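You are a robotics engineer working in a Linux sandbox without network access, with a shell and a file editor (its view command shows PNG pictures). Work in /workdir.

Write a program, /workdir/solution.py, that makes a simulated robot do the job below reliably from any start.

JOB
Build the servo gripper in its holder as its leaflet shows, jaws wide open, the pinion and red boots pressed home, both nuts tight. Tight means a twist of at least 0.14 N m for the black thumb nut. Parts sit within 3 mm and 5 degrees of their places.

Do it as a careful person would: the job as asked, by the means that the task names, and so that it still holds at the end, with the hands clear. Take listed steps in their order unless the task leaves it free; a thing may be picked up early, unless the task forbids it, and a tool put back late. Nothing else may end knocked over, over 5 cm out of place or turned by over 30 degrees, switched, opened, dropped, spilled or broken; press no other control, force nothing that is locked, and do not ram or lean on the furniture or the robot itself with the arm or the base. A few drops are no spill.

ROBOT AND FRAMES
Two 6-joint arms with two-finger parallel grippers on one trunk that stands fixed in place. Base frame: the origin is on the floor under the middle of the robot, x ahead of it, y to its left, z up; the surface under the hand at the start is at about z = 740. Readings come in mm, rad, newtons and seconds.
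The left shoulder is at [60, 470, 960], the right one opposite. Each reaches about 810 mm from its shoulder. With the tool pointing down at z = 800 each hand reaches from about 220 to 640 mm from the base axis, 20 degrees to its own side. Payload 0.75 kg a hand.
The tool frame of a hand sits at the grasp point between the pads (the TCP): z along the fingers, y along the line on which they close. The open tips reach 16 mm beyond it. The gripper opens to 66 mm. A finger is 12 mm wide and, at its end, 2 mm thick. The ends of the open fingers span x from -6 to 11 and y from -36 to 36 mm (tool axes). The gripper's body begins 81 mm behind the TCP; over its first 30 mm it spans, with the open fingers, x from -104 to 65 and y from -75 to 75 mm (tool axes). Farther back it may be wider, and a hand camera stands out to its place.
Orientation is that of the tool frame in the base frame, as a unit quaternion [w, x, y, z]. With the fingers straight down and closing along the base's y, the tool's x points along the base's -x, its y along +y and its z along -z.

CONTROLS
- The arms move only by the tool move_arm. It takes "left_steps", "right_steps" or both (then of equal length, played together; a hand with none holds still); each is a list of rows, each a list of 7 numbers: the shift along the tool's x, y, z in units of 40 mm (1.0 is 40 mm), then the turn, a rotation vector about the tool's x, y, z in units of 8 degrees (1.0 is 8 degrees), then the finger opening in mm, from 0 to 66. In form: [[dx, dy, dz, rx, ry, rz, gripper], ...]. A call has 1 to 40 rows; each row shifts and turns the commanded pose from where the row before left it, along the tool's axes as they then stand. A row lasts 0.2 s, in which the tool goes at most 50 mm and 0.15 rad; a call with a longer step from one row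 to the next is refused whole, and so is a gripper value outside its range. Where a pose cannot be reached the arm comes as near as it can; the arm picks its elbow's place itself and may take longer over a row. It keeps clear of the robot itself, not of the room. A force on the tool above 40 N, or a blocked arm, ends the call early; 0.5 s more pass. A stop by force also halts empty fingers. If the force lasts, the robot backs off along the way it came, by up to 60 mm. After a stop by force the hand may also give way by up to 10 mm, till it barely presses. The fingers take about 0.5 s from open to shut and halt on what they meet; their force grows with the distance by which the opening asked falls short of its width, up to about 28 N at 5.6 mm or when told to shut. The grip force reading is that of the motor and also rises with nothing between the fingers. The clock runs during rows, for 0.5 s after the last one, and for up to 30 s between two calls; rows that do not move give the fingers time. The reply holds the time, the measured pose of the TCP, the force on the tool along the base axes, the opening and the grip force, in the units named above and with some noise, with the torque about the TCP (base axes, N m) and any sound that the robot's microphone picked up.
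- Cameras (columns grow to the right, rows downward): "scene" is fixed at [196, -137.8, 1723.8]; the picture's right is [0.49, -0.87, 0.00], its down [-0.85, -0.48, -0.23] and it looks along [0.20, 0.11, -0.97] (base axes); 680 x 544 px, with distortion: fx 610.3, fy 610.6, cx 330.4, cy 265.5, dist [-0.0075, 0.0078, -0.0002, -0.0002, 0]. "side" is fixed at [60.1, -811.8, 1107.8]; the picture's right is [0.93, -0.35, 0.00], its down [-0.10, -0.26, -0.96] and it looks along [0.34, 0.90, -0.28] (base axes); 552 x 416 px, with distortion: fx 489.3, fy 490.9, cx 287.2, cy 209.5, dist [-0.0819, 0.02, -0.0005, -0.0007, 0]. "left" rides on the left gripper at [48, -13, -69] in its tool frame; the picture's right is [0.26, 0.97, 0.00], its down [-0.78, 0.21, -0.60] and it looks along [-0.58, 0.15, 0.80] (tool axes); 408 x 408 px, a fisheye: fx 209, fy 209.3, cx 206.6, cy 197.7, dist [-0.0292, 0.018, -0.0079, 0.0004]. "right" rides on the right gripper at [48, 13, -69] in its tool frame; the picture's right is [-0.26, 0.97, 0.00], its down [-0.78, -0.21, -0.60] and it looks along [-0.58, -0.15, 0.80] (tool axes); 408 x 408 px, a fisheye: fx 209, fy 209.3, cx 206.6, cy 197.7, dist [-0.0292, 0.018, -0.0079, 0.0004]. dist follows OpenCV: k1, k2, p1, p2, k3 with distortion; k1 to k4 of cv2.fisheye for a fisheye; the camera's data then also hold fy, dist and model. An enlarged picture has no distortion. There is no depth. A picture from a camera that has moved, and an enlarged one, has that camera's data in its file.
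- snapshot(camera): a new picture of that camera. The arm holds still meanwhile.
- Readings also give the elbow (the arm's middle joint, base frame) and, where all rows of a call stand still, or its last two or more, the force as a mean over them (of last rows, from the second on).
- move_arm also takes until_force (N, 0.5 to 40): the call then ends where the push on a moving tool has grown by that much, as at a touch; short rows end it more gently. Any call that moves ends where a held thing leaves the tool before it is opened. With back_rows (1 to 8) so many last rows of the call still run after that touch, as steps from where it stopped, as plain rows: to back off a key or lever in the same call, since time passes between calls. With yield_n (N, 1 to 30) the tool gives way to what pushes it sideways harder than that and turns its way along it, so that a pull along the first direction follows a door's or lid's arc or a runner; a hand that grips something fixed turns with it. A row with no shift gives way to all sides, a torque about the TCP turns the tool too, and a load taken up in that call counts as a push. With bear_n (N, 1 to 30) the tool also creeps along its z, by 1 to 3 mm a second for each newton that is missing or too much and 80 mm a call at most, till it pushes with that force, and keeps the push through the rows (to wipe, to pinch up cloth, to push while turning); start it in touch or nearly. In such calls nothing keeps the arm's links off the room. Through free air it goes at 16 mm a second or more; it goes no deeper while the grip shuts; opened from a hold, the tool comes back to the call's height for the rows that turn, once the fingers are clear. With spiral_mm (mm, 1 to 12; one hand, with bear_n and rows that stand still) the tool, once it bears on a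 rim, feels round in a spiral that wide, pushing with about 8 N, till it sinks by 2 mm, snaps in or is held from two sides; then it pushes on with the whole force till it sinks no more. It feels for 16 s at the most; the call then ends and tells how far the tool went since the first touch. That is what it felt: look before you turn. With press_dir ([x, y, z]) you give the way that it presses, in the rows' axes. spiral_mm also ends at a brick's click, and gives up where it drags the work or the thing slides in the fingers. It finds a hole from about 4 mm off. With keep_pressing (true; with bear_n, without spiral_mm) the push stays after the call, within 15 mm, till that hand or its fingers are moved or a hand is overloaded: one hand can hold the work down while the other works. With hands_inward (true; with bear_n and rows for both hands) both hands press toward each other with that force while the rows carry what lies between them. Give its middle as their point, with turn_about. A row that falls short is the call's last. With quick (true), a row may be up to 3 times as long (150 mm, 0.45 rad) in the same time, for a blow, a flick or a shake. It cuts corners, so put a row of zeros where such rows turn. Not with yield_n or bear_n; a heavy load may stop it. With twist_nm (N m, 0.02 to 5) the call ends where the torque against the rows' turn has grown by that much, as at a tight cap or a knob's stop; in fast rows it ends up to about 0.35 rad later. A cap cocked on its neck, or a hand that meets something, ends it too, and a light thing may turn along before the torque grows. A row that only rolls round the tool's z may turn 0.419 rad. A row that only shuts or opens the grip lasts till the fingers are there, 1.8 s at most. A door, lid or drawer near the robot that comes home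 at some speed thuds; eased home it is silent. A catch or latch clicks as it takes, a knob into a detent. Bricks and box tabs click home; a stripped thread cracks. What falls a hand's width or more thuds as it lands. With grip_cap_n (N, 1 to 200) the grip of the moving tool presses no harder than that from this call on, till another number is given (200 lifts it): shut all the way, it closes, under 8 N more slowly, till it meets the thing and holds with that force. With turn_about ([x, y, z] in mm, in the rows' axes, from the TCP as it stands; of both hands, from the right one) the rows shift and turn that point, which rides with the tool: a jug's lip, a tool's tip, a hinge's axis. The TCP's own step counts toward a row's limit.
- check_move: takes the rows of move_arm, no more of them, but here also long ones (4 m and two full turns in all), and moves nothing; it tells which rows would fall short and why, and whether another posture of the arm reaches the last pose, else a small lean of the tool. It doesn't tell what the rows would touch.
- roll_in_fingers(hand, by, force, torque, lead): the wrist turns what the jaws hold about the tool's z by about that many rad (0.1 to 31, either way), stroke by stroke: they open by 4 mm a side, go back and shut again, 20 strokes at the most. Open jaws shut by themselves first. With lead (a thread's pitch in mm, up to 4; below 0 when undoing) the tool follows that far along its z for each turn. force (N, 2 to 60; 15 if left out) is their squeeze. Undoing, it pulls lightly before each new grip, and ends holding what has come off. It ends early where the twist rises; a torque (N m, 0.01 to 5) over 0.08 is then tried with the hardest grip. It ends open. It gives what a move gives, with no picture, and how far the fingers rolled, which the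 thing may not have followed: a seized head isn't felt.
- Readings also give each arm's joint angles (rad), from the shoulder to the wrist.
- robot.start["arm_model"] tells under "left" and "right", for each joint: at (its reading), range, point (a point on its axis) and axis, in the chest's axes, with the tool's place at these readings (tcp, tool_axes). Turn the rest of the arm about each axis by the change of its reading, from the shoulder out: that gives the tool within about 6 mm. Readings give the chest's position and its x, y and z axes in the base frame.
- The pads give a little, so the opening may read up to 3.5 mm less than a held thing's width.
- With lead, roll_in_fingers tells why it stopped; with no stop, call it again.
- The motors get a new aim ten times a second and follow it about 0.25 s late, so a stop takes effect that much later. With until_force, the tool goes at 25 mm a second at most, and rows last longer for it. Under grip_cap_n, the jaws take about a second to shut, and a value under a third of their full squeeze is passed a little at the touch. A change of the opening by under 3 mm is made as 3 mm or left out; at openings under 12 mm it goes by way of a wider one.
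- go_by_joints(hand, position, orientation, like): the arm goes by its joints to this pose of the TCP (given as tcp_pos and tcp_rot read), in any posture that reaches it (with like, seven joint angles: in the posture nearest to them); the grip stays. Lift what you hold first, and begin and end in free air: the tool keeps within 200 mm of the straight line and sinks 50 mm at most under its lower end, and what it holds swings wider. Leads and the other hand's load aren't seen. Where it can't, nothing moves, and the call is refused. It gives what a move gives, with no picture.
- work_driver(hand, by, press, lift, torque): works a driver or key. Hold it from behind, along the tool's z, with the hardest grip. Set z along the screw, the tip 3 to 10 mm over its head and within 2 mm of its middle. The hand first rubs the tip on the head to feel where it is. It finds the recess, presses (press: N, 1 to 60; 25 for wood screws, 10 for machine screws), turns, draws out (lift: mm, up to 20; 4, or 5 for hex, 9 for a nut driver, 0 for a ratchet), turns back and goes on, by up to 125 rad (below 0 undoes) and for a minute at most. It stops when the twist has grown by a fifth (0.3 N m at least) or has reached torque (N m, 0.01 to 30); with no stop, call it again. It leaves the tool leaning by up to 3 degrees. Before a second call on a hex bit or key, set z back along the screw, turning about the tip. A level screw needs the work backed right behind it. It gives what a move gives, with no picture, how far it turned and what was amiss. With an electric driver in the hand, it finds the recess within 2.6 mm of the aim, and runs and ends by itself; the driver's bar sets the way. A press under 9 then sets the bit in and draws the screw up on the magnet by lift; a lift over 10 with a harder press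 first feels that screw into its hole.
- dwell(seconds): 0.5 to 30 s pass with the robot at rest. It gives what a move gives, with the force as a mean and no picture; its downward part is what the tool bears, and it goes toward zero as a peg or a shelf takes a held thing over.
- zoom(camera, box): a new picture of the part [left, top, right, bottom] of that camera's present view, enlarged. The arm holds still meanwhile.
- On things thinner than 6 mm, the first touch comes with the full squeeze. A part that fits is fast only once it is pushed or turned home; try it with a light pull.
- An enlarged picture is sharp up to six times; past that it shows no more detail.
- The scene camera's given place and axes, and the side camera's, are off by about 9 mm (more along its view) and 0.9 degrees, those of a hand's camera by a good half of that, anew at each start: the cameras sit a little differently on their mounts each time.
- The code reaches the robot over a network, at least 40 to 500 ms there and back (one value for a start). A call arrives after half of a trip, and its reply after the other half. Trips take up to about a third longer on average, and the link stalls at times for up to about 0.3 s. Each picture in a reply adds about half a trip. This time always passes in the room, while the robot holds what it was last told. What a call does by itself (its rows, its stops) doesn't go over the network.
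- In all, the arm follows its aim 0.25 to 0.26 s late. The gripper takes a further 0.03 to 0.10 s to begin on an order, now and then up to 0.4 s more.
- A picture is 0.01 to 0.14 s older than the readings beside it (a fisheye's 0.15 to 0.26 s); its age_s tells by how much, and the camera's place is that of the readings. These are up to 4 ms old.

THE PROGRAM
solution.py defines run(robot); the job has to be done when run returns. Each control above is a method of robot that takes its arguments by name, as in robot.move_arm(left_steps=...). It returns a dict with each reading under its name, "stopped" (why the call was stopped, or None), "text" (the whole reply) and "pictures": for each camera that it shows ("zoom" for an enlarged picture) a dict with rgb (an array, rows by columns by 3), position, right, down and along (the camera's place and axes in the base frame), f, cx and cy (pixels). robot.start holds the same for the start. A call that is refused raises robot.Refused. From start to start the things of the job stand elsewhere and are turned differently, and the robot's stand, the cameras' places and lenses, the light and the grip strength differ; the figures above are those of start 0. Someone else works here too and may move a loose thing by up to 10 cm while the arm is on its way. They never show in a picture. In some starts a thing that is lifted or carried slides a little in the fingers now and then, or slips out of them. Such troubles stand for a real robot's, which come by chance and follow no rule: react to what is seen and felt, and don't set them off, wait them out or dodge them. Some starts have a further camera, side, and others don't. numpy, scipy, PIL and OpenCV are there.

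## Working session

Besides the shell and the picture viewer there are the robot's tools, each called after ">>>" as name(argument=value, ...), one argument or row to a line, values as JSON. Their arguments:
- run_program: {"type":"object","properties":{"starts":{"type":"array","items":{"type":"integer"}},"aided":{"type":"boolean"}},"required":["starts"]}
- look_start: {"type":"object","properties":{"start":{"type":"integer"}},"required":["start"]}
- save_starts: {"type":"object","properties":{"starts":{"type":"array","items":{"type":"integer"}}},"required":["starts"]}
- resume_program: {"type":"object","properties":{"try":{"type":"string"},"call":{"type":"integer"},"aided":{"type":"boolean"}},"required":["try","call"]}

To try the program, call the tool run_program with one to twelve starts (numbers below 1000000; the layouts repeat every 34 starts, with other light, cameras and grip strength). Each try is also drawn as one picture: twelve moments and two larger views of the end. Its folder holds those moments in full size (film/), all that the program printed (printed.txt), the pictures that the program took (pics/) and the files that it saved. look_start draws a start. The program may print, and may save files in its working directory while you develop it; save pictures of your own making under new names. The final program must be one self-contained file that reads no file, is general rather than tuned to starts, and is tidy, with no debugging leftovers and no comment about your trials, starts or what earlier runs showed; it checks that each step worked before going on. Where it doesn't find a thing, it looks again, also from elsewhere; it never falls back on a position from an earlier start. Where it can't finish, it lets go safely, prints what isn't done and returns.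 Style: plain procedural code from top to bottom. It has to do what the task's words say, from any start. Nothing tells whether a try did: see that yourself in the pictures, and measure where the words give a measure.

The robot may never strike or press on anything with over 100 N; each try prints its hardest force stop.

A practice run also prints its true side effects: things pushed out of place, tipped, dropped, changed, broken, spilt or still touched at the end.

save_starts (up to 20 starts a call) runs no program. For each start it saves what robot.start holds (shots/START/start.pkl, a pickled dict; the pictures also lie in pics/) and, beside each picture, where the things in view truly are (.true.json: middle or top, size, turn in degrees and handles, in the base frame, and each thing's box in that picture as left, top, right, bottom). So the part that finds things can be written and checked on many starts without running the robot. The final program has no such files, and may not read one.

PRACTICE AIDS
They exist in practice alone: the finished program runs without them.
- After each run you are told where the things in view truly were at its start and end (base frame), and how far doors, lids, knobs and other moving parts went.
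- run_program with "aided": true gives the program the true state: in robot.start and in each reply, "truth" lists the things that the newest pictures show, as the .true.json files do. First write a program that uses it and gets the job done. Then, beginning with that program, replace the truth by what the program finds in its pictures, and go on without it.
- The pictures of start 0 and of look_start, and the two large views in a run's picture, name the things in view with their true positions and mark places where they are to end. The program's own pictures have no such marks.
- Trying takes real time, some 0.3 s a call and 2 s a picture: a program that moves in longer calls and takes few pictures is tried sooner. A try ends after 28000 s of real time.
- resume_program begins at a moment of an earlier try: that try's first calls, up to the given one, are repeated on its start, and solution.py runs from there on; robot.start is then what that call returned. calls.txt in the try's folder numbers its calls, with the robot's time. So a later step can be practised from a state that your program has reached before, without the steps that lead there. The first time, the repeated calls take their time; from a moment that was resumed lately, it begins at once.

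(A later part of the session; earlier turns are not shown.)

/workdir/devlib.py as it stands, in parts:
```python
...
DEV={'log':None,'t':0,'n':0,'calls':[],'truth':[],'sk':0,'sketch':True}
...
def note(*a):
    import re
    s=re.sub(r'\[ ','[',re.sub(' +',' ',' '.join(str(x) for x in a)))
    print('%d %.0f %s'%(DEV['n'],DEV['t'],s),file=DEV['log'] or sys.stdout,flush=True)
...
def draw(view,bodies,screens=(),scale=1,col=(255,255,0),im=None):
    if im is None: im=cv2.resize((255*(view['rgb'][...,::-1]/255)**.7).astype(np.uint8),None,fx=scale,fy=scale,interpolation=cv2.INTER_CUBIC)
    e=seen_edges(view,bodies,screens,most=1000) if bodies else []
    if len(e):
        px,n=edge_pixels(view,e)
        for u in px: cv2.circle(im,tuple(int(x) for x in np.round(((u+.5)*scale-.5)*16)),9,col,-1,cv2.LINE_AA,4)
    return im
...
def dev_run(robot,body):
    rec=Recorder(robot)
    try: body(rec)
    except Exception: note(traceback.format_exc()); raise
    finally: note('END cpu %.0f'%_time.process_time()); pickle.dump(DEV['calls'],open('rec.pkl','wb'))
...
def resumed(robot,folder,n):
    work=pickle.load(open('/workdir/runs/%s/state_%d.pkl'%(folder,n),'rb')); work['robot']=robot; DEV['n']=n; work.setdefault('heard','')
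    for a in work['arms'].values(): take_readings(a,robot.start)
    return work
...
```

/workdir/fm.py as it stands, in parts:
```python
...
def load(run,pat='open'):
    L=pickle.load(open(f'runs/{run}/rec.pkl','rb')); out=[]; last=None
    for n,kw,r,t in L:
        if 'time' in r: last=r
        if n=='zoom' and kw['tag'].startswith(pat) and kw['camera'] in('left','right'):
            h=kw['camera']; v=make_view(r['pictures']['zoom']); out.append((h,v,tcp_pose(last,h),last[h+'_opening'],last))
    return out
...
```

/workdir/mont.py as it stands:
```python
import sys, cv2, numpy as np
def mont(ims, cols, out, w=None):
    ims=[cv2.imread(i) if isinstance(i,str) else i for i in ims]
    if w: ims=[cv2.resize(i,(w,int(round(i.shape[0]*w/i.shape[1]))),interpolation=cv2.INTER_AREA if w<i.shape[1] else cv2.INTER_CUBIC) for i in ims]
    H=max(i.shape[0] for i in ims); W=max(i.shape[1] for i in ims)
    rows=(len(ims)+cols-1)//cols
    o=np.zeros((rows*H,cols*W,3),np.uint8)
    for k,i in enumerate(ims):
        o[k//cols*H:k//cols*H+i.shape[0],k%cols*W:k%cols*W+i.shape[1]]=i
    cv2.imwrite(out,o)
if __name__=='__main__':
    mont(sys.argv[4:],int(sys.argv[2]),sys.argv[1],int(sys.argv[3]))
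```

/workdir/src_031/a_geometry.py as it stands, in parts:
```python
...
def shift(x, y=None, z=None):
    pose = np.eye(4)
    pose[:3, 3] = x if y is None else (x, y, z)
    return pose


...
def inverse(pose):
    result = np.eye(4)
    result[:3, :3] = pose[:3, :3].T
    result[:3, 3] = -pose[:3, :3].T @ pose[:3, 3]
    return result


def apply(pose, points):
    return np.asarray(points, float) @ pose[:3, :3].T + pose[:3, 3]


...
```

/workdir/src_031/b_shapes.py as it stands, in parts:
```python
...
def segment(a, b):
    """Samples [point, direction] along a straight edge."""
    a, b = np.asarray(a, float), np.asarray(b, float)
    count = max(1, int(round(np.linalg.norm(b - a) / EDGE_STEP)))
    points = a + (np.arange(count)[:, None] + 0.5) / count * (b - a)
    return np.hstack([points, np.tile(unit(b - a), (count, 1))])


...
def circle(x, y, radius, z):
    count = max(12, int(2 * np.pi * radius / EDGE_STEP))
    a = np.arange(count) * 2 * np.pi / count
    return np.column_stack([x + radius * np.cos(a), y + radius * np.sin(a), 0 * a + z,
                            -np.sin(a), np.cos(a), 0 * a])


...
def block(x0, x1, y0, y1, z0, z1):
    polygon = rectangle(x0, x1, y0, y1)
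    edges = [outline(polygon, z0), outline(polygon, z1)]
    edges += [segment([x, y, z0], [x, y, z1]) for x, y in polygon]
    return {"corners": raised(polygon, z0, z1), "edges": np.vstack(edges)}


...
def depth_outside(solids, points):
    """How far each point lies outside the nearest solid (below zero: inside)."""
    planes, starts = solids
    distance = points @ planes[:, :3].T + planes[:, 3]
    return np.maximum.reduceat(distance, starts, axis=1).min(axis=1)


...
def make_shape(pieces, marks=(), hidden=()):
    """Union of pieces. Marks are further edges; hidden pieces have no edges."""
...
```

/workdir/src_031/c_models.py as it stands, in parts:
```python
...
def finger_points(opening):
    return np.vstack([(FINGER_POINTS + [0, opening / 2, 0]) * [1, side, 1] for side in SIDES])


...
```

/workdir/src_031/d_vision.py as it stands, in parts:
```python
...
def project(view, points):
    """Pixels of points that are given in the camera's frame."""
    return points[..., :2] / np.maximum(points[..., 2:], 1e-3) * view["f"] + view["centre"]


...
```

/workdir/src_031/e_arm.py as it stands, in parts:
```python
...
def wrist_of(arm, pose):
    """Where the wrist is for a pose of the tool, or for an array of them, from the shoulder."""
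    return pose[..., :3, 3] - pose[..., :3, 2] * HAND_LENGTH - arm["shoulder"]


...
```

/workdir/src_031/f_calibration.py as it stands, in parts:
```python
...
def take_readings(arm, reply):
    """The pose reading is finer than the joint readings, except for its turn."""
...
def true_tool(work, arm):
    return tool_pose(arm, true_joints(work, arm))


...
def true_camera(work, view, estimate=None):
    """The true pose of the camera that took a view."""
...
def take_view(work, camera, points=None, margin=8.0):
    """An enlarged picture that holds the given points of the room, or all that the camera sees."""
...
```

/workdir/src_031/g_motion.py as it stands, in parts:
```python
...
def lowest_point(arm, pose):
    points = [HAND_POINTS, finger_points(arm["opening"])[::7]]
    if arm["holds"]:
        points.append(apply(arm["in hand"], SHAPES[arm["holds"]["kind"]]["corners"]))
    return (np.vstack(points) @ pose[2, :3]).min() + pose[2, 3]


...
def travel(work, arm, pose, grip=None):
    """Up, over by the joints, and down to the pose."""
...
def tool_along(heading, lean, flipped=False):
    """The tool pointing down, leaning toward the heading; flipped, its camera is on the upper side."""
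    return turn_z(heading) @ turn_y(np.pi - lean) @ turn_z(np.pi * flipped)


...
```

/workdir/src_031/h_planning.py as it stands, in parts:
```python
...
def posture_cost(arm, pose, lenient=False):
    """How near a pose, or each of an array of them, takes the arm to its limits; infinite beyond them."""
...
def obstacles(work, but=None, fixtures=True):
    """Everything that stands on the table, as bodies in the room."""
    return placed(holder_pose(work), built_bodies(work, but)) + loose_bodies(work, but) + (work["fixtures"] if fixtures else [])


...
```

```bash
cd /workdir; cat base.py; cat > t61.py <<'E'
import sys,pickle
from base import *
run,st=sys.argv[1],sys.argv[2]
work=pickle.load(open(f'runs/{run}/state_{st}.pkl','rb'))
C=pickle.load(open(f'runs/{run}/rec.pkl','rb'))
hand=sys.argv[3]
for n in map(int,sys.argv[4:]):
    r=C[n][2]; arm=work['arms'][hand]; take_readings(arm,r)
    T=true_tool(work,arm)
    print(n,'tip',apply(T,TIP).round(1),'z',T[:3,2].round(2),'x',T[:3,0].round(2),'open',arm['opening'],'F',arm['force'],'tq',r[hand+'_torque'],'reach',np.linalg.norm(wrist_of(arm,T)).round(),'q',arm['joints'].round(2), r['stopped'])
    for shape,pose in obstacles(work):
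        P=apply(T,HAND_POINTS); own=(P-pose[:3,3])@pose[:3,:3]; d=depth_outside(shape['solids'],own)
        F=apply(T,finger_points(arm['opening'])); own=(F-pose[:3,3])@pose[:3,:3]; e=depth_outside(shape['solids'],own)
        name=[k for k,v in SHAPES.items() if len(v['corners'])==len(shape['corners']) and np.allclose(v['corners'],shape['corners'])]
        if min(d.min(),e.min())<30: print('   ',name,'hand %.1f'%d.min(),HAND_POINTS[d.argmin()].round(),P[d.argmin()].round(),'finger %.1f'%e.min(),F[e.argmin()].round())
E
python3 t61.py 031_start0 456 right 464 465 466 482 483 500 501
```

```text
import os
os.environ.setdefault('OMP_NUM_THREADS','1'); os.environ.setdefault('OPENBLAS_NUM_THREADS','1')
import pickle,sys,glob,re
import numpy as np
for f in sorted(glob.glob('/workdir/src/*.py'))+['/workdir/devlib.py']: exec(compile(open(f).read(),f,'exec'))
from mont import mont
DEV['sketch']=False
class Still:
    def __init__(s,n): s.start=pickle.load(open(f'/workdir/shots/{n}/start.pkl','rb'))
def all_truth(n):
    import json
    T=[]
    for f in glob.glob(f'/workdir/shots/{n}/pics/*.true.json'):
        j=json.load(open(f)); T+=j if isinstance(j,list) else j['things']
    return T
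464 tip [595.7 -52.3 755.4] z [ 0.25  0.44 -0.86] x [-0.43 -0.75 -0.51] open 33.8 F [7.2 3.9 1.8] tq [-0.16, 0.21, 0.13] reach 582.0 q [ 0.58  1.13  0.76  0.37  0.8  -0.59] None
    ['holder'] hand 28.3 [ 65.  25. -57.] [ 530. -117.  787.] finger 20.1 [556. -56. 777.]
    ['housing'] hand 14.9 [ 38.  25. -57.] [541. -97. 800.] finger 7.0 [537. -73. 789.]
    ['plate'] hand 11.8 [ 38.  25. -57.] [541. -97. 800.] finger 5.9 [536. -75. 795.]
    ['pinion'] hand 16.7 [ 25.  76. -80.] [497. -71. 827.] finger 38.0 [534. -77. 801.]
    ['rack'] hand 22.7 [-25.  76. -80.] [518. -34. 852.] finger 45.1 [541. -66. 794.]
    ['rack'] hand 14.5 [  25.   76. -110.] [489. -85. 853.] finger 23.4 [531. -83. 818.]
    ['cover'] hand 21.4 [ 25.  76. -80.] [497. -71. 827.] finger 8.5 [536. -75. 795.]
    ['nut'] hand 17.9 [ 25.  76. -80.] [497. -71. 827.] finger 11.7 [539. -69. 811.]
    ['nut'] hand 60.4 [ 38.  25. -57.] [541. -97. 800.] finger 5.1 [582. -42. 756.]
465 tip [596.1 -51.  754.8] z [ 0.25  0.45 -0.86] x [-0.43 -0.75 -0.51] open 33.8 F [-17.5 -12.4   7.6] tq [0.17, -0.04, 0.13] reach 583.0 q [ 0.58  1.13  0.74  0.39  0.81 -0.6 ] None
    ['holder'] hand 27.3 [ 65.  25. -57.] [ 531. -116.  786.] finger 19.9 [553. -57. 778.]
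    ['housing'] hand 14.1 [ 38.  25. -57.] [542. -96. 800.] finger 7.7 [537. -72. 788.]
    ['plate'] hand 11.7 [ 65.  25. -57.] [ 531. -116.  786.] finger 6.6 [536. -74. 794.]
    ['pinion'] hand 16.0 [ 25.  76. -80.] [498. -71. 826.] finger 38.3 [535. -76. 800.]
    ['rack'] hand 23.1 [-25.  76. -80.] [519. -34. 852.] finger 45.0 [540. -67. 784.]
    ['rack'] hand 13.7 [  25.   76. -110.] [490. -85. 852.] finger 24.2 [532. -82. 817.]
    ['cover'] hand 20.7 [ 25.  76. -80.] [498. -71. 826.] finger 8.6 [536. -74. 794.]
    ['nut'] hand 17.3 [ 25.  76. -80.] [498. -71. 826.] finger 12.1 [540. -68. 810.]
    ['nut'] hand 59.3 [ 38.  25. -57.] [542. -96. 800.] finger 5.5 [583. -40. 755.]
466 tip [596.6 -51.2 754.5] z [ 0.25  0.45 -0.86] x [-0.43 -0.74 -0.51] open 33.8 F [-16.5 -13.9  11.1] tq [0.21, 0.54, 0.31] reach 583.0 q [ 0.57  1.14  0.74  0.39  0.81 -0.6 ] None
    ['holder'] hand 27.0 [ 65.  25. -57.] [ 531. -116.  786.] finger 19.8 [554. -57. 778.]
    ['housing'] hand 13.9 [ 38.  25. -57.] [542. -96. 799.] finger 8.0 [538. -72. 788.]
    ['plate'] hand 11.7 [ 65.  25. -57.] [ 531. -116.  786.] finger 7.0 [537. -74. 794.]
    ['pinion'] hand 15.9 [ 25.  76. -80.] [498. -71. 826.] finger 38.6 [535. -76. 800.]
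    ['rack'] hand 23.8 [-25.  76. -80.] [520. -34. 852.] finger 45.1 [541. -67. 784.]
    ['rack'] hand 13.6 [  25.   76. -110.] [491. -85. 852.] finger 24.6 [532. -82. 817.]
    ['cover'] hand 20.6 [ 25.  76. -80.] [498. -71. 826.] finger 8.9 [537. -74. 794.]
    ['nut'] hand 16.8 [ 25.  76. -80.] [498. -71. 826.] finger 12.5 [540. -68. 810.]
    ['nut'] hand 59.1 [ 38.  25. -57.] [542. -96. 799.] finger 4.9 [583. -41. 755.]
482 tip [598.1 -51.  755.9] z [ 0.26  0.44 -0.86] x [-0.42 -0.75 -0.51] open 33.8 F [-1.  -2.2  8.4] tq [0.05, 0.4, 0.47] reach 584.0 q [ 0.58  1.14  0.73  0.36  0.81 -0.59] None
    ['holder'] hand 28.4 [ 65.  25. -57.] [ 532. -116.  787.] finger 20.6 [555. -56. 779.]
    ['housing'] hand 15.1 [ 38.  25. -57.] [543. -95. 801.] finger 9.1 [539. -72. 789.]
    ['plate'] hand 11.5 [ 65.  25. -57.] [ 532. -116.  787.] finger 8.0 [538. -73. 795.]
    ['pinion'] hand 16.2 [ 25.  76. -80.] [499. -70. 826.] finger 38.5 [536. -76. 836.]
    ['rack'] hand 23.9 [-25.  76. -80.] [520. -33. 852.] finger 45.2 [541. -67. 842.]
    ['rack'] hand 13.9 [  25.   76. -110.] [491. -83. 852.] finger 25.3 [533. -81. 818.]
    ['cover'] hand 20.9 [ 25.  76. -80.] [499. -70. 826.] finger 9.6 [536. -75. 801.]
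    ['nut'] hand 15.8 [ 25.  76. -80.] [499. -70. 826.] finger 12.8 [541. -68. 811.]
    ['nut'] hand 57.9 [ 38.  25. -57.] [543. -95. 801.] finger 3.7 [582. -45. 753.]
483 tip [598.5 -51.7 755.4] z [ 0.26  0.44 -0.86] x [-0.43 -0.74 -0.51] open 33.8 F [-0.9 -2.4 10.2] tq [0.33, 0.26, 0.4] reach 584.0 q [ 0.58  1.14  0.74  0.36  0.81 -0.57] None
    ['holder'] hand 28.0 [ 65.  25. -57.] [ 532. -116.  786.] finger 20.3 [555. -57. 779.]
    ['housing'] hand 14.7 [ 38.  25. -57.] [543. -95. 800.] finger 9.0 [538. -74. 794.]
    ['plate'] hand 11.4 [ 65.  25. -57.] [ 532. -116.  786.] finger 8.3 [538. -74. 794.]
    ['pinion'] hand 16.1 [ 25.  76. -80.] [499. -70. 826.] finger 39.1 [536. -76. 836.]
    ['rack'] hand 25.0 [-25.  76. -80.] [521. -33. 852.] finger 45.9 [542. -67. 842.]
    ['rack'] hand 13.9 [  25.   76. -110.] [491. -83. 852.] finger 25.6 [533. -81. 818.]
    ['cover'] hand 20.8 [ 25.  76. -80.] [499. -70. 826.] finger 9.9 [537. -76. 800.]
    ['nut'] hand 15.2 [ 25.  76. -80.] [499. -70. 826.] finger 13.2 [540. -69. 800.]
    ['nut'] hand 58.0 [ 38.  25. -57.] [543. -95. 800.] finger 3.1 [585. -41. 756.]
500 tip [596.5 -51.1 754.9] z [ 0.25  0.44 -0.86] x [-0.44 -0.74 -0.5 ] open 33.8 F [ 0.  -1.5  8.3] tq [0.18, 0.44, 0.27] reach 584.0 q [ 0.58  1.14  0.73  0.37  0.82 -0.58] None
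    ['holder'] hand 28.1 [ 65.  25. -57.] [ 530. -115.  787.] finger 20.3 [554. -56. 779.]
    ['housing'] hand 14.7 [ 38.  25. -57.] [542. -95. 800.] finger 7.9 [537. -71. 789.]
    ['plate'] hand 10.7 [ 65.  25. -57.] [ 530. -115.  787.] finger 6.8 [536. -73. 795.]
    ['pinion'] hand 16.7 [ 25.  76. -80.] [498. -70. 827.] finger 38.0 [535. -75. 801.]
    ['rack'] hand 24.0 [-25.  76. -80.] [520. -32. 852.] finger 44.9 [541. -67. 842.]
    ['rack'] hand 14.5 [  25.   76. -110.] [490. -83. 853.] finger 24.4 [532. -81. 818.]
    ['cover'] hand 21.4 [ 25.  76. -80.] [498. -70. 827.] finger 8.5 [536. -73. 795.]
    ['nut'] hand 15.9 [ 25.  76. -80.] [498. -70. 827.] finger 11.9 [540. -67. 811.]
    ['nut'] hand 58.9 [ 38.  25. -57.] [542. -95. 800.] finger 5.0 [583. -40. 755.]
501 tip [596.3 -51.3 754.7] z [ 0.25  0.44 -0.86] x [-0.44 -0.74 -0.5 ] open 33.8 F [ 2.1  0.2 11.1] tq [-0.12, 0.65, 0.28] reach 584.0 q [ 0.58  1.14  0.73  0.37  0.82 -0.57] None
    ['holder'] hand 28.1 [ 65.  25. -57.] [ 530. -115.  787.] finger 20.2 [553. -56. 779.]
    ['housing'] hand 14.7 [ 38.  25. -57.] [542. -95. 800.] finger 7.6 [537. -71. 789.]
    ['plate'] hand 10.6 [ 65.  25. -57.] [ 530. -115.  787.] finger 6.6 [536. -73. 795.]
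    ['pinion'] hand 16.7 [ 25.  76. -80.] [498. -70. 827.] finger 37.8 [535. -75. 800.]
    ['rack'] hand 24.0 [-25.  76. -80.] [520. -33. 852.] finger 44.7 [540. -66. 784.]
    ['rack'] hand 14.5 [  25.   76. -110.] [490. -83. 853.] finger 24.2 [532. -81. 818.]
    ['cover'] hand 21.4 [ 25.  76. -80.] [498. -70. 827.] finger 8.3 [536. -73. 795.]
    ['nut'] hand 16.0 [ 25.  76. -80.] [498. -70. 827.] finger 11.8 [540. -67. 811.]
    ['nut'] hand 59.1 [ 38.  25. -57.] [542. -95. 800.] finger 5.2 [583. -41. 755.]
```

```bash
cd /workdir; cat > solution.py <<'E'
import sys; sys.path.insert(0,'/workdir')
from base import *
import base
def body(robot):
    DEV['sketch']=True
    work=resumed(robot,'031_start0',456)
    R=work['arms']['right']; L=work['arms']['left']
    T=true_tool(work,R)
    hand=[(make_shape([b]),T) for b in [block(-25, 25, -76, 76, -110, -80), block(38, 65, -25, 25, -86, -57), block(-104, -62, -23, 23, -125, -87)]]
    roots=[(make_shape([{'corners':FINGERS[s]['pieces'][1],'edges':np.vstack([segment(FINGERS[s]['pieces'][1][a],FINGERS[s]['pieces'][1][b]) for a,b in [(3*k+2,3*((k+1)%9)+2) for k in range(9)]+[(3*k,3*((k+1)%9)) for k in range(9)]])}]),T@shift(0,s*R['opening']/2,0)) for s in SIDES] if False else []
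    p=np.array([535,-65,805.])
    def shot(cam,tag,size=60):
        v=take_view(work,cam,p+size*np.vstack([np.eye(3),-np.eye(3)]),0)
        im=draw(v,[],(),1.5); E=inverse(true_camera(work,v))
        cv2.imwrite('dbg_%s_raw.png'%tag,im)
        for P,col in((HAND_POINTS,(255,0,0)),(finger_points(R['opening']),(0,0,255))):
            for u in project(v,apply(E@T,P)): cv2.circle(im,tuple(int(x) for x in u*1.5),1,col,-1)
        cv2.imwrite('dbg_%s.png'%tag,im)
    shot('side','side'); shot('scene','scene')
    for k,(lean,swing,d) in enumerate([(70,-20,150),(60,20,150),(75,-50,170)]):
        h=np.arctan2(*(p-L['shoulder'])[1::-1])
        pose=shift(p)@tool_along(h+swing*DEG,lean*DEG,True)@shift(15,0,-d)
        note(k,posture_cost(L,pose,True),lowest_point(L,pose))
        if posture_cost(L,pose,True)<50 and lowest_point(L,pose)>770:
            travel(work,L,pose,66); shot('left','left%d'%k)
def run(robot): dev_run(robot,body)
E
```

```text
(no output)
```

>>> resume_program(
  try="031_start0",
  call=466,
  aided=true,
)

```text
start 0: the program ran to its end; ended at 786 s after 12 calls; force stops 0; side effects: claw nut is still touched; picture: runs/032_start0/film.png
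truly, at the start (base frame, mm): gripper servo middle [381.0, 93.0, 761.0], turned -78.0 degrees; guide plate middle [519.0, 86.0, 746.0], turned 10.0 degrees; gripper cover middle [408.0, -231.0, 744.0], turned 125.0 degrees; rack jaw middle [321.0, -243.0, 765.0], turned -106.0 degrees; rack jaw middle [290.0, 56.0, 765.0], turned -135.0 degrees; pinion middle [393.0, -153.0, 752.0], turned -139.0 degrees; finger boot middle [578.0, -190.0, 749.0], turned 178.0 degrees; black thumb nut middle [414.0, -97.0, 748.0], turned -86.0 degrees; finger boot middle [503.0, -173.0, 749.0], turned 71.0 degrees; black thumb nut middle [594.0, -50.0, 748.0], turned -105.0 degrees; yellow gear motor middle [405.0, -325.0, 751.0], turned -90.0 degrees; battery middle [328.0, -325.0, 747.0], turned -86.0 degrees; battery middle [286.0, -325.0, 747.0], turned -93.0 degrees; rover wheel middle [406.0, -405.0, 771.0], turned 0.0 degrees; gripper housing middle [485.0, -55.0, 778.0], turned -90.0 degrees; bumper middle [303.0, -435.0, 749.0], turned -96.0 degrees
truly, at the end (base frame, mm): gripper servo middle [486.0, -64.0, 771.0], turned -90.0 degrees; guide plate middle [487.0, -54.0, 793.0], turned -90.0 degrees; gripper cover middle [487.0, -54.0, 803.0], turned -90.0 degrees; rack jaw middle [494.0, -67.0, 816.0], turned -90.0 degrees; rack jaw middle [482.0, -39.0, 816.0], turned 89.0 degrees; pinion middle [487.0, -54.0, 799.0], turned 34.0 degrees; finger boot middle [578.0, -190.0, 749.0], turned 178.0 degrees; black thumb nut middle [521.0, -54.0, 820.0], turned -109.0 degrees; finger boot middle [503.0, -173.0, 749.0], turned 71.0 degrees; black thumb nut middle [594.0, -50.0, 748.0], turned -105.0 degrees; gripper housing middle [486.0, -54.0, 780.0], turned -90.0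 degrees; leaflet middle [741.0, -65.0, 873.0], turned -90.0 degrees; controller deck middle [546.0, -346.0, 750.0], turned -93.0 degrees; yellow gear motor middle [405.0, -325.0, 751.0], turned -90.0 degrees; battery middle [328.0, -325.0, 747.0], turned -86.0 degrees; rover wheel middle [406.0, -405.0, 771.0], turned 0.0 degrees
```

```bash
cd /workdir; cat runs/032_start0/log.txt | cut -c1-200; ls runs/032_start0; python3 - <<'E'
from mont import mont
import glob
fs=sorted(glob.glob('runs/032_start0/dbg_*.png'))
print(fs)
mont(fs,4,'v/a.png',480)
E
```

```text
458 0 0 0.0 802.4261307182376
459 756 TRAVEL SHORT None (array([-0.78, -4.04, 14.23]), array([-0.02, -0.02, 0. ]))
460 756 1 0.12039469878380564 846.423739063185
464 771 2 0.10743459832164934 785.5490960516207
468 786 END cpu 1
calls.txt
dbg_left0.png
dbg_left0_raw.png
dbg_left1.png
dbg_left1_raw.png
dbg_left2.png
dbg_left2_raw.png
dbg_scene.png
dbg_scene_raw.png
dbg_side.png
dbg_side_raw.png
film
film.png
log.txt
pics
printed.txt
rec.pkl
solution.py
['runs/032_start0/dbg_left0.png', 'runs/032_start0/dbg_left0_raw.png', 'runs/032_start0/dbg_left1.png', 'runs/032_start0/dbg_left1_raw.png', 'runs/032_start0/dbg_left2.png', 'runs/032_start0/dbg_left2_raw.png', 'runs/032_start0/dbg_scene.png', 'runs/032_start0/dbg_scene_raw.png', 'runs/032_start0/dbg_side.png', 'runs/032_start0/dbg_side_raw.png']
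```

View /workdir/v/a.png

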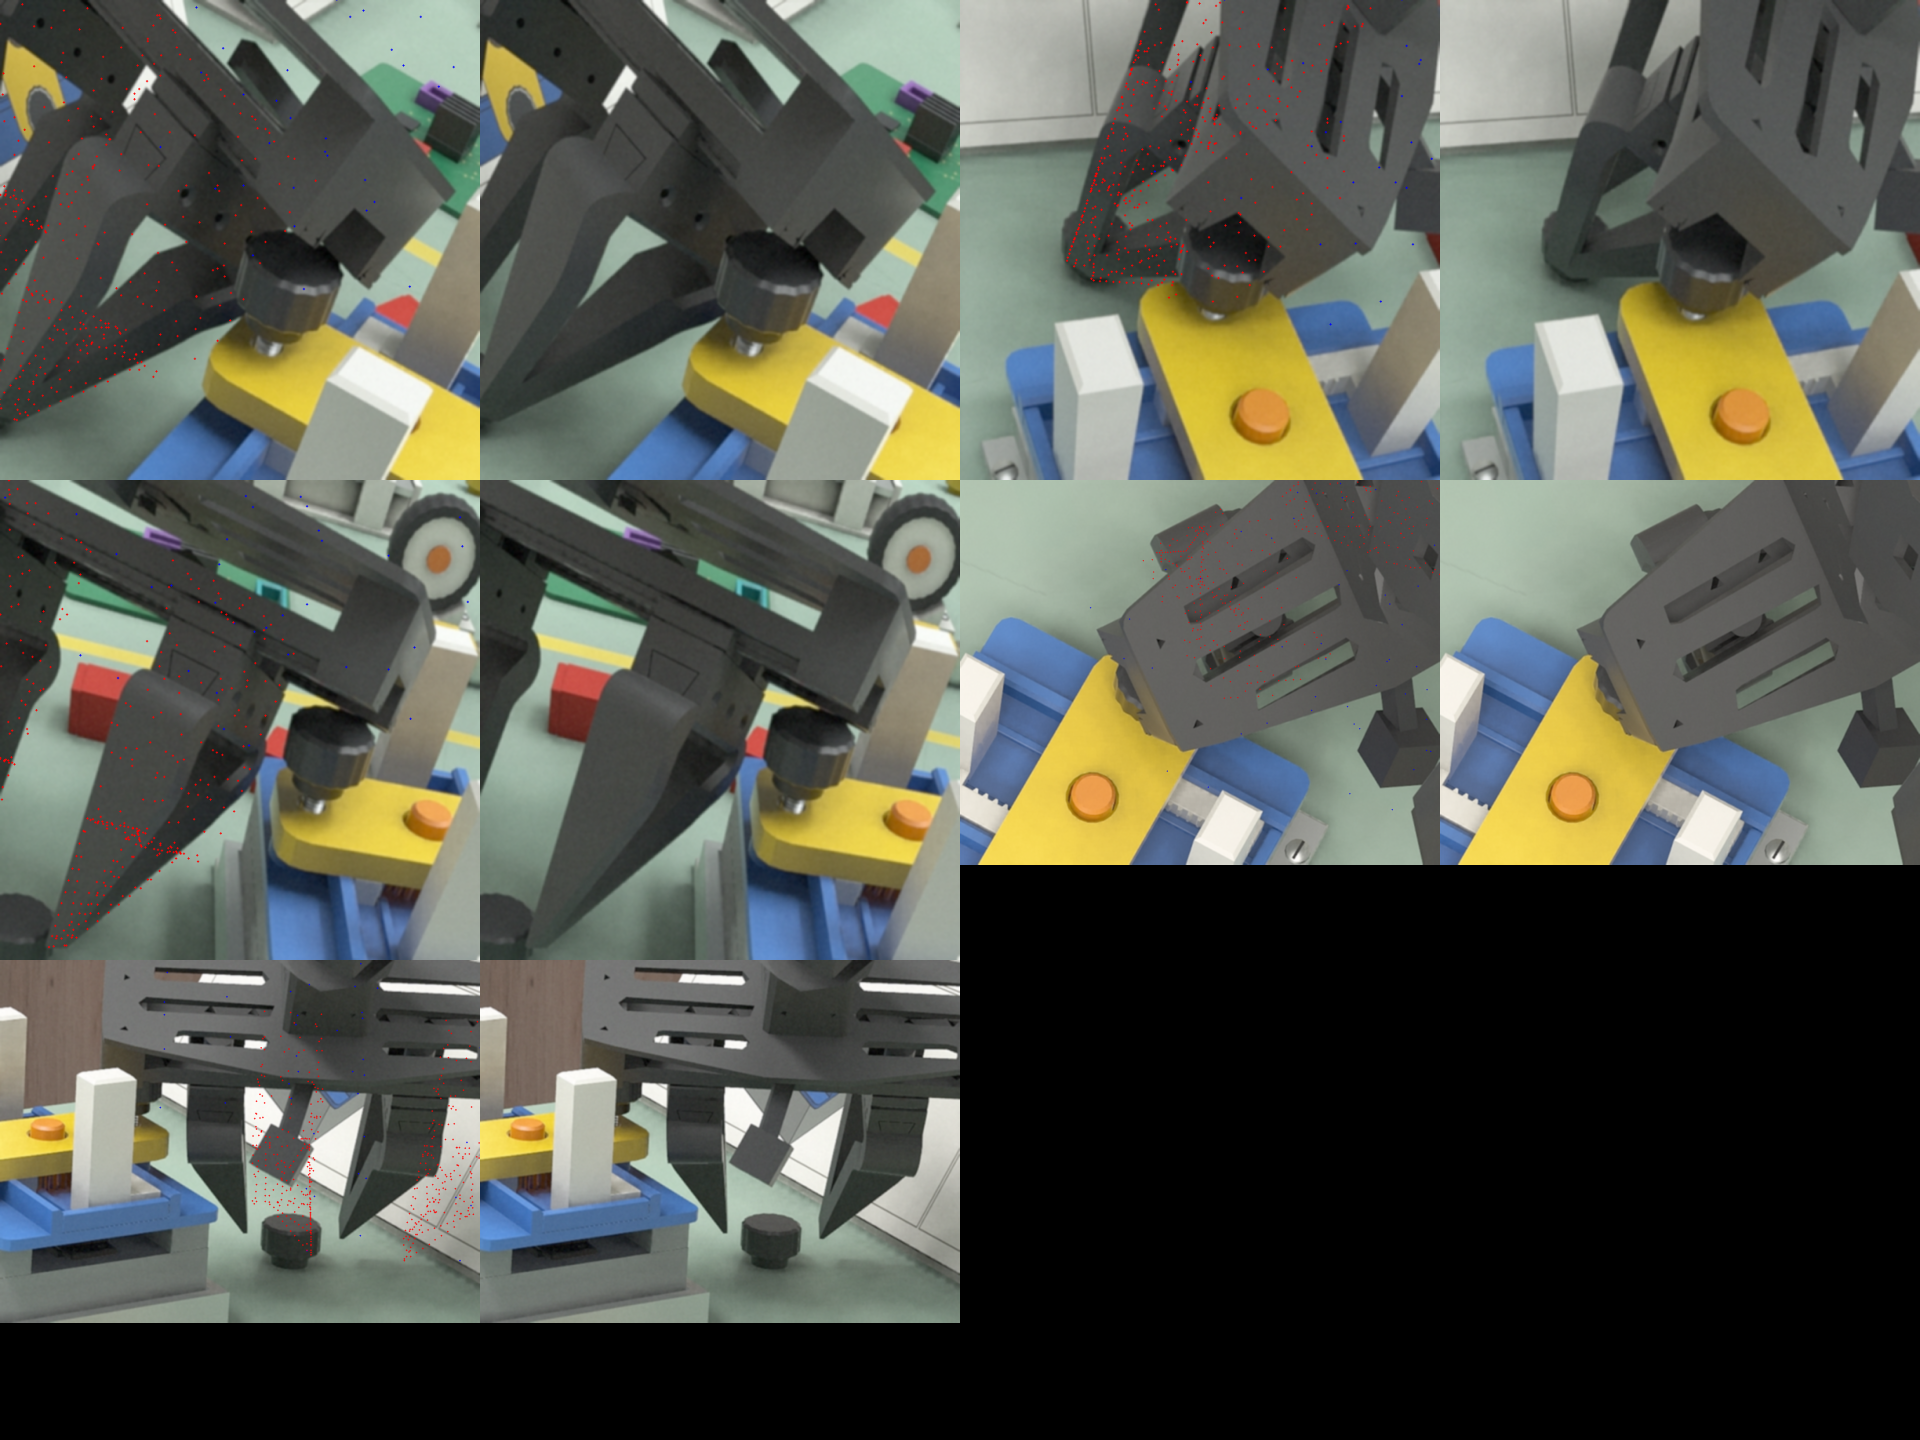

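```bash
cd /workdir; cat > t62.py <<'E'
import sys,pickle
from base import *
print(len(HAND_POINTS),len(FINGER_POINTS),len(HAND_CORNERS))
solids = [block(-25, 25, -76, 76, -110, -80), block(38, 65, -25, 25, -86, -57), block(-104, -62, -23, 23, -125, -87), block(-45, 32, -32, 32, -235, -110)]
def dense(c,s):
    lo,hi=c.min(0),c.max(0); g=np.stack(np.meshgrid(*[np.linspace(a,b,int((b-a)/s)+2) for a,b in zip(lo,hi)]),-1).reshape(-1,3)
    return g[np.any((g==lo)|(g==hi),axis=1)]
D=np.vstack([dense(s['corners'],3) for s in solids])
work=pickle.load(open(f'runs/031_start0/state_456.pkl','rb'))
C=pickle.load(open(f'runs/031_start0/rec.pkl','rb'))
arm=work['arms']['right']; take_readings(arm,C[466][2]); T=true_tool(work,arm)
for shape,pose in obstacles(work):
    own=(apply(T,D)-pose[:3,3])@pose[:3,:3]; d=depth_outside(shape['solids'],own)
    name=[k for k,v in SHAPES.items() if len(v['corners'])==len(shape['corners']) and np.allclose(v['corners'],shape['corners'])]
    if d.min()<30: print(name,d.min().round(1),D[d.argmin()].round(),pose[:3,3].round())
from scipy.spatial import cKDTree
d=cKDTree(HAND_POINTS).query(D)[0]; print(d.max(),D[d.argmax()]); f=D[:,2]>-90; print(d[f].max())
E
python3 t62.py; sed -n 1,101p src/b_shapes.py
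```

```text
140 253 22
['holder'] 26.8 [ 65.  -1. -57.] [488. -55. 740.]
['housing'] 8.3 [ 49.  25. -57.] [488. -55. 740.]
['plate'] 7.9 [ 52.  25. -60.] [488. -55. 785.]
['pinion'] 15.9 [ 25.  73. -80.] [488. -55. 786.]
['rack'] 19.9 [-19.  76. -85.] [488. -16. 789.]
['rack'] 5.5 [ 25.  67. -99.] [487. -95. 789.]
['cover'] 20.4 [ 25.  37. -80.] [488. -55. 797.]
['nut'] 9.1 [ 19.  67. -80.] [521. -56. 805.]
26.576573879173896 [  32.     -8.73 -214.17]
25.1828199912214
# ---------------------------------------------------------------------------
# Shapes: convex solids (what they hide and hit) and their edges (what is seen)
# ---------------------------------------------------------------------------

EDGE_STEP = 1.5


def hull_planes(corners):
    """Faces [nx, ny, nz, d] of the convex hull; inside is n.p + d < 0."""
    planes = ConvexHull(corners).equations
    return planes[np.unique(planes.round(4), axis=0, return_index=True)[1]]


def segment(a, b):
    """Samples [point, direction] along a straight edge."""
    a, b = np.asarray(a, float), np.asarray(b, float)
    count = max(1, int(round(np.linalg.norm(b - a) / EDGE_STEP)))
    points = a + (np.arange(count)[:, None] + 0.5) / count * (b - a)
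    return np.hstack([points, np.tile(unit(b - a), (count, 1))])


def outline(polygon, z):
    return np.vstack([segment([*a, z], [*b, z]) for a, b in zip(polygon, np.roll(polygon, -1, 0))])


def circle(x, y, radius, z):
    count = max(12, int(2 * np.pi * radius / EDGE_STEP))
    a = np.arange(count) * 2 * np.pi / count
    return np.column_stack([x + radius * np.cos(a), y + radius * np.sin(a), 0 * a + z,
                            -np.sin(a), np.cos(a), 0 * a])


def rectangle(x0, x1, y0, y1):
    return np.array([[x0, y0], [x1, y0], [x1, y1], [x0, y1]], float)


def raised(polygon, z0, z1):
    return np.array([[x, y, z] for z in (z0, z1) for x, y in polygon])


def block(x0, x1, y0, y1, z0, z1):
    polygon = rectangle(x0, x1, y0, y1)
    edges = [outline(polygon, z0), outline(polygon, z1)]
    edges += [segment([x, y, z0], [x, y, z1]) for x, y in polygon]
    return {"corners": raised(polygon, z0, z1), "edges": np.vstack(edges)}


def loft(near, far):
    """The solid between two polygons in space; the far one's sides are no edges."""
    edges = [segment(a, b) for a, b in [*zip(near, far), *zip(near, np.roll(near, -1, 0))]]
    return {"corners": np.vstack([near, far]).astype(float), "edges": np.vstack(edges)}


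def rounded_slab(half_x, half_y, radius, z0, z1):
    polygon = []
    for quarter, (sx, sy) in enumerate([(1, 1), (-1, 1), (-1, -1), (1, -1)]):
        for a in (quarter + np.linspace(0, 1, 4)) * np.pi / 2:
            polygon.append([sx * (half_x - radius) + radius * np.cos(a),
                            sy * (half_y - radius) + radius * np.sin(a)])
    polygon = np.array(polygon)
    return {"corners": raised(polygon, z0, z1),
            "edges": np.vstack([outline(polygon, z0), outline(polygon, z1)])}


def cylinder(x, y, radius, z0, z1, rims=(0, 1)):
    a = np.arange(16) * np.pi / 8
    polygon = np.column_stack([x + radius * np.cos(a), y + radius * np.sin(a)])
    edges = [np.zeros((0, 6))] + [circle(x, y, radius, (z0, z1)[rim]) for rim in rims]
    return {"corners": raised(polygon, z0, z1), "edges": np.vstack(edges),
            "round": (x, y, radius, z0, z1)}


def depth_outside(solids, points):
    """How far each point lies outside the nearest solid (below zero: inside)."""
    planes, starts = solids
    distance = points @ planes[:, :3].T + planes[:, 3]
    return np.maximum.reduceat(distance, starts, axis=1).min(axis=1)


def join_solids(plane_sets):
    starts = np.cumsum([0] + [len(planes) for planes in plane_sets[:-1]])
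    return np.vstack(plane_sets), starts


def make_shape(pieces, marks=(), hidden=()):
    """Union of pieces. Marks are further edges; hidden pieces have no edges."""
    solids = join_solids([hull_planes(piece["corners"]) for piece in [*pieces, *hidden]])
    edges = np.vstack([piece["edges"] for piece in pieces])
    first = unit(np.cross(edges[:, 3:], [0.31, 0.17, 0.93]))
    second = np.cross(edges[:, 3:], first)
    filled = sum(depth_outside(solids, edges[:, :3] + 0.4 * (np.cos(a) * first + np.sin(a) * second)) < 0
                 for a in (np.arange(24) + 0.37) * np.pi / 12)
    edges = edges[(np.abs(filled - 12) > 2) & (filled < 22)]
    corners = np.vstack([piece["corners"] for piece in [*pieces, *hidden]])
    return {"solids": solids, "edges": np.vstack([edges, *marks]), "marks": np.vstack([edges[:0], *marks]),
            "corners": corners,
            "low": corners.min(axis=0), "high": corners.max(axis=0),
            "pieces": [piece["corners"] for piece in [*pieces, *hidden]],
            "rounds": [piece["round"] for piece in pieces if "round" in piece]}
```

```bash
cd /workdir; cat t52.py; grep -n "HAND_POINTS\|HAND_CORNERS\|surface_points\|FINGER_POINTS\|finger_points" src/*.py | cut -c1-170; ls runs | tr '\n' ' '
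```

```text
from t42 import *
import base,time
def fake_move(work,parts,seat,detour=False):
    P=[(plan(work,p,holder_pose(work)@seat,detour),p) for p in parts]; P=[x for x in P if x[0]]
    if not P: OUT.append(parts[0]['kind']+':NONE'); parts[0].update(state='built',seat=seat); return
    r,p=min(P,key=lambda x:x[0][0]); OUT.append('%s%s:%s%.0f%s%s'%('EARLY-' if detour else '',p['kind'][:3],r[1]['hand'][0].upper(),r[0],r[2]['use'][0] if r[2]['use']!='build' else '','' if r[3] is None else '>'))
    if r[3] is None: p.update(state='built',seat=seat)
    else: p['pose']=r[3]
base.move_part=fake_move
for n in map(int,sys.argv[1:]):
    try: work=setup2(n)
    except Exception as e: print(n,'no',e); continue
    OUT=[]; t0=time.time()
    for kind,seat in STEPS:
        for it in range(8):
            if it<4 and kind in('servo','rack') and fetch_early(work): continue
            c=[p for p in work['parts'] if p['kind']==kind and p['state']=='loose']
            if not c: work['parts'].append(dict(kind=kind,state='built',seat=seat)); OUT.append(kind+':-'); break
            fake_move(work,c,seat)
            if part_in(work,kind,seat): break
    print(n,work['estimate'][:2],' '.join(OUT),'%.0fs'%(time.time()-t0),flush=True)
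src/c_models.py:99:def surface_points(corners, spacing):
src/c_models.py:111:    return np.vstack([surface_points(solid["corners"], 22) for solid in solids])
src/c_models.py:115:HAND_POINTS = hand_points()
src/c_models.py:116:HAND_CORNERS = HAND_POINTS[ConvexHull(HAND_POINTS).vertices]
src/c_models.py:117:FINGER_POINTS = np.vstack([surface_points(piece, spacing) for piece, spacing in zip(FINGERS[1]["pieces"], (3.5, 9))])
src/c_models.py:120:def finger_points(opening):
src/c_models.py:121:    return np.vstack([(FINGER_POINTS + [0, opening / 2, 0]) * [1, side, 1] for side in SIDES])
src/g_motion.py:228:    points = [HAND_POINTS, finger_points(arm["opening"])[::7]]
src/h_planning.py:87:    hand = (pose[..., 0, :3] @ HAND_CORNERS.T).min(axis=-1) + pose[..., 0, 3] - arm["shoulder"][0]
src/h_planning.py:118:    over_table = apply(pose, HAND_CORNERS)[:, 2].min() - table_height(work)
src/h_planning.py:121:    fingers = swept(apply(pose, finger_points(opening)), (0, 5, 11, 25))
src/h_planning.py:125:    hand_room = clearance(bodies + [own], swept(apply(pose, HAND_POINTS), (0, 30)), 25) if finger_room > 0.9 else 0
src/j_handling.py:156:    lowest = apply(pose, np.vstack([HAND_CORNERS, finger_points(arm["width"])]))[:, 2].min()
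002_start0 003_start0 003_start13 003_start2 003_start6 004_start0 004_start14 004_start2 004_start8 005_start0 005_start2 005_start8 006_start0 006_start14 006_start8 007_start0 007_start2 007_start8 008_start0 009_start14 009_start2 009_start8 010_start2 010_start8 011_start0 011_start2 012_start2 013_start14 013_start2 013_start8 014_start14 014_start2 014_start8 015_start0 015_start1 015_start14 015_start17 015_start3 015_start9 016_start0 016_start14 017_start0 017_start14 017_start3 018_start3 019_start3 020_start3 021_start3 022_start3 023_start3 023_start6 024_start3 025_start0 025_start14 025_start3 025_start9 026_start0 026_start1 026_start14 026_start3 026_start9 027_start1 028_start0 028_start1 028_start10 028_start14 028_start3 028_start9 029_start11 029_start12 029_start13 029_start15 029_start16 029_start18 029_start19 029_start4 029_start5 029_start6 029_start7 029_start8 030_start19 031_start0 031_start1 031_start10 031_start12 031_start16 031_start17 031_start19 031_start2 031_start3 031_start5 031_start8 031_start9 032_start0 
```

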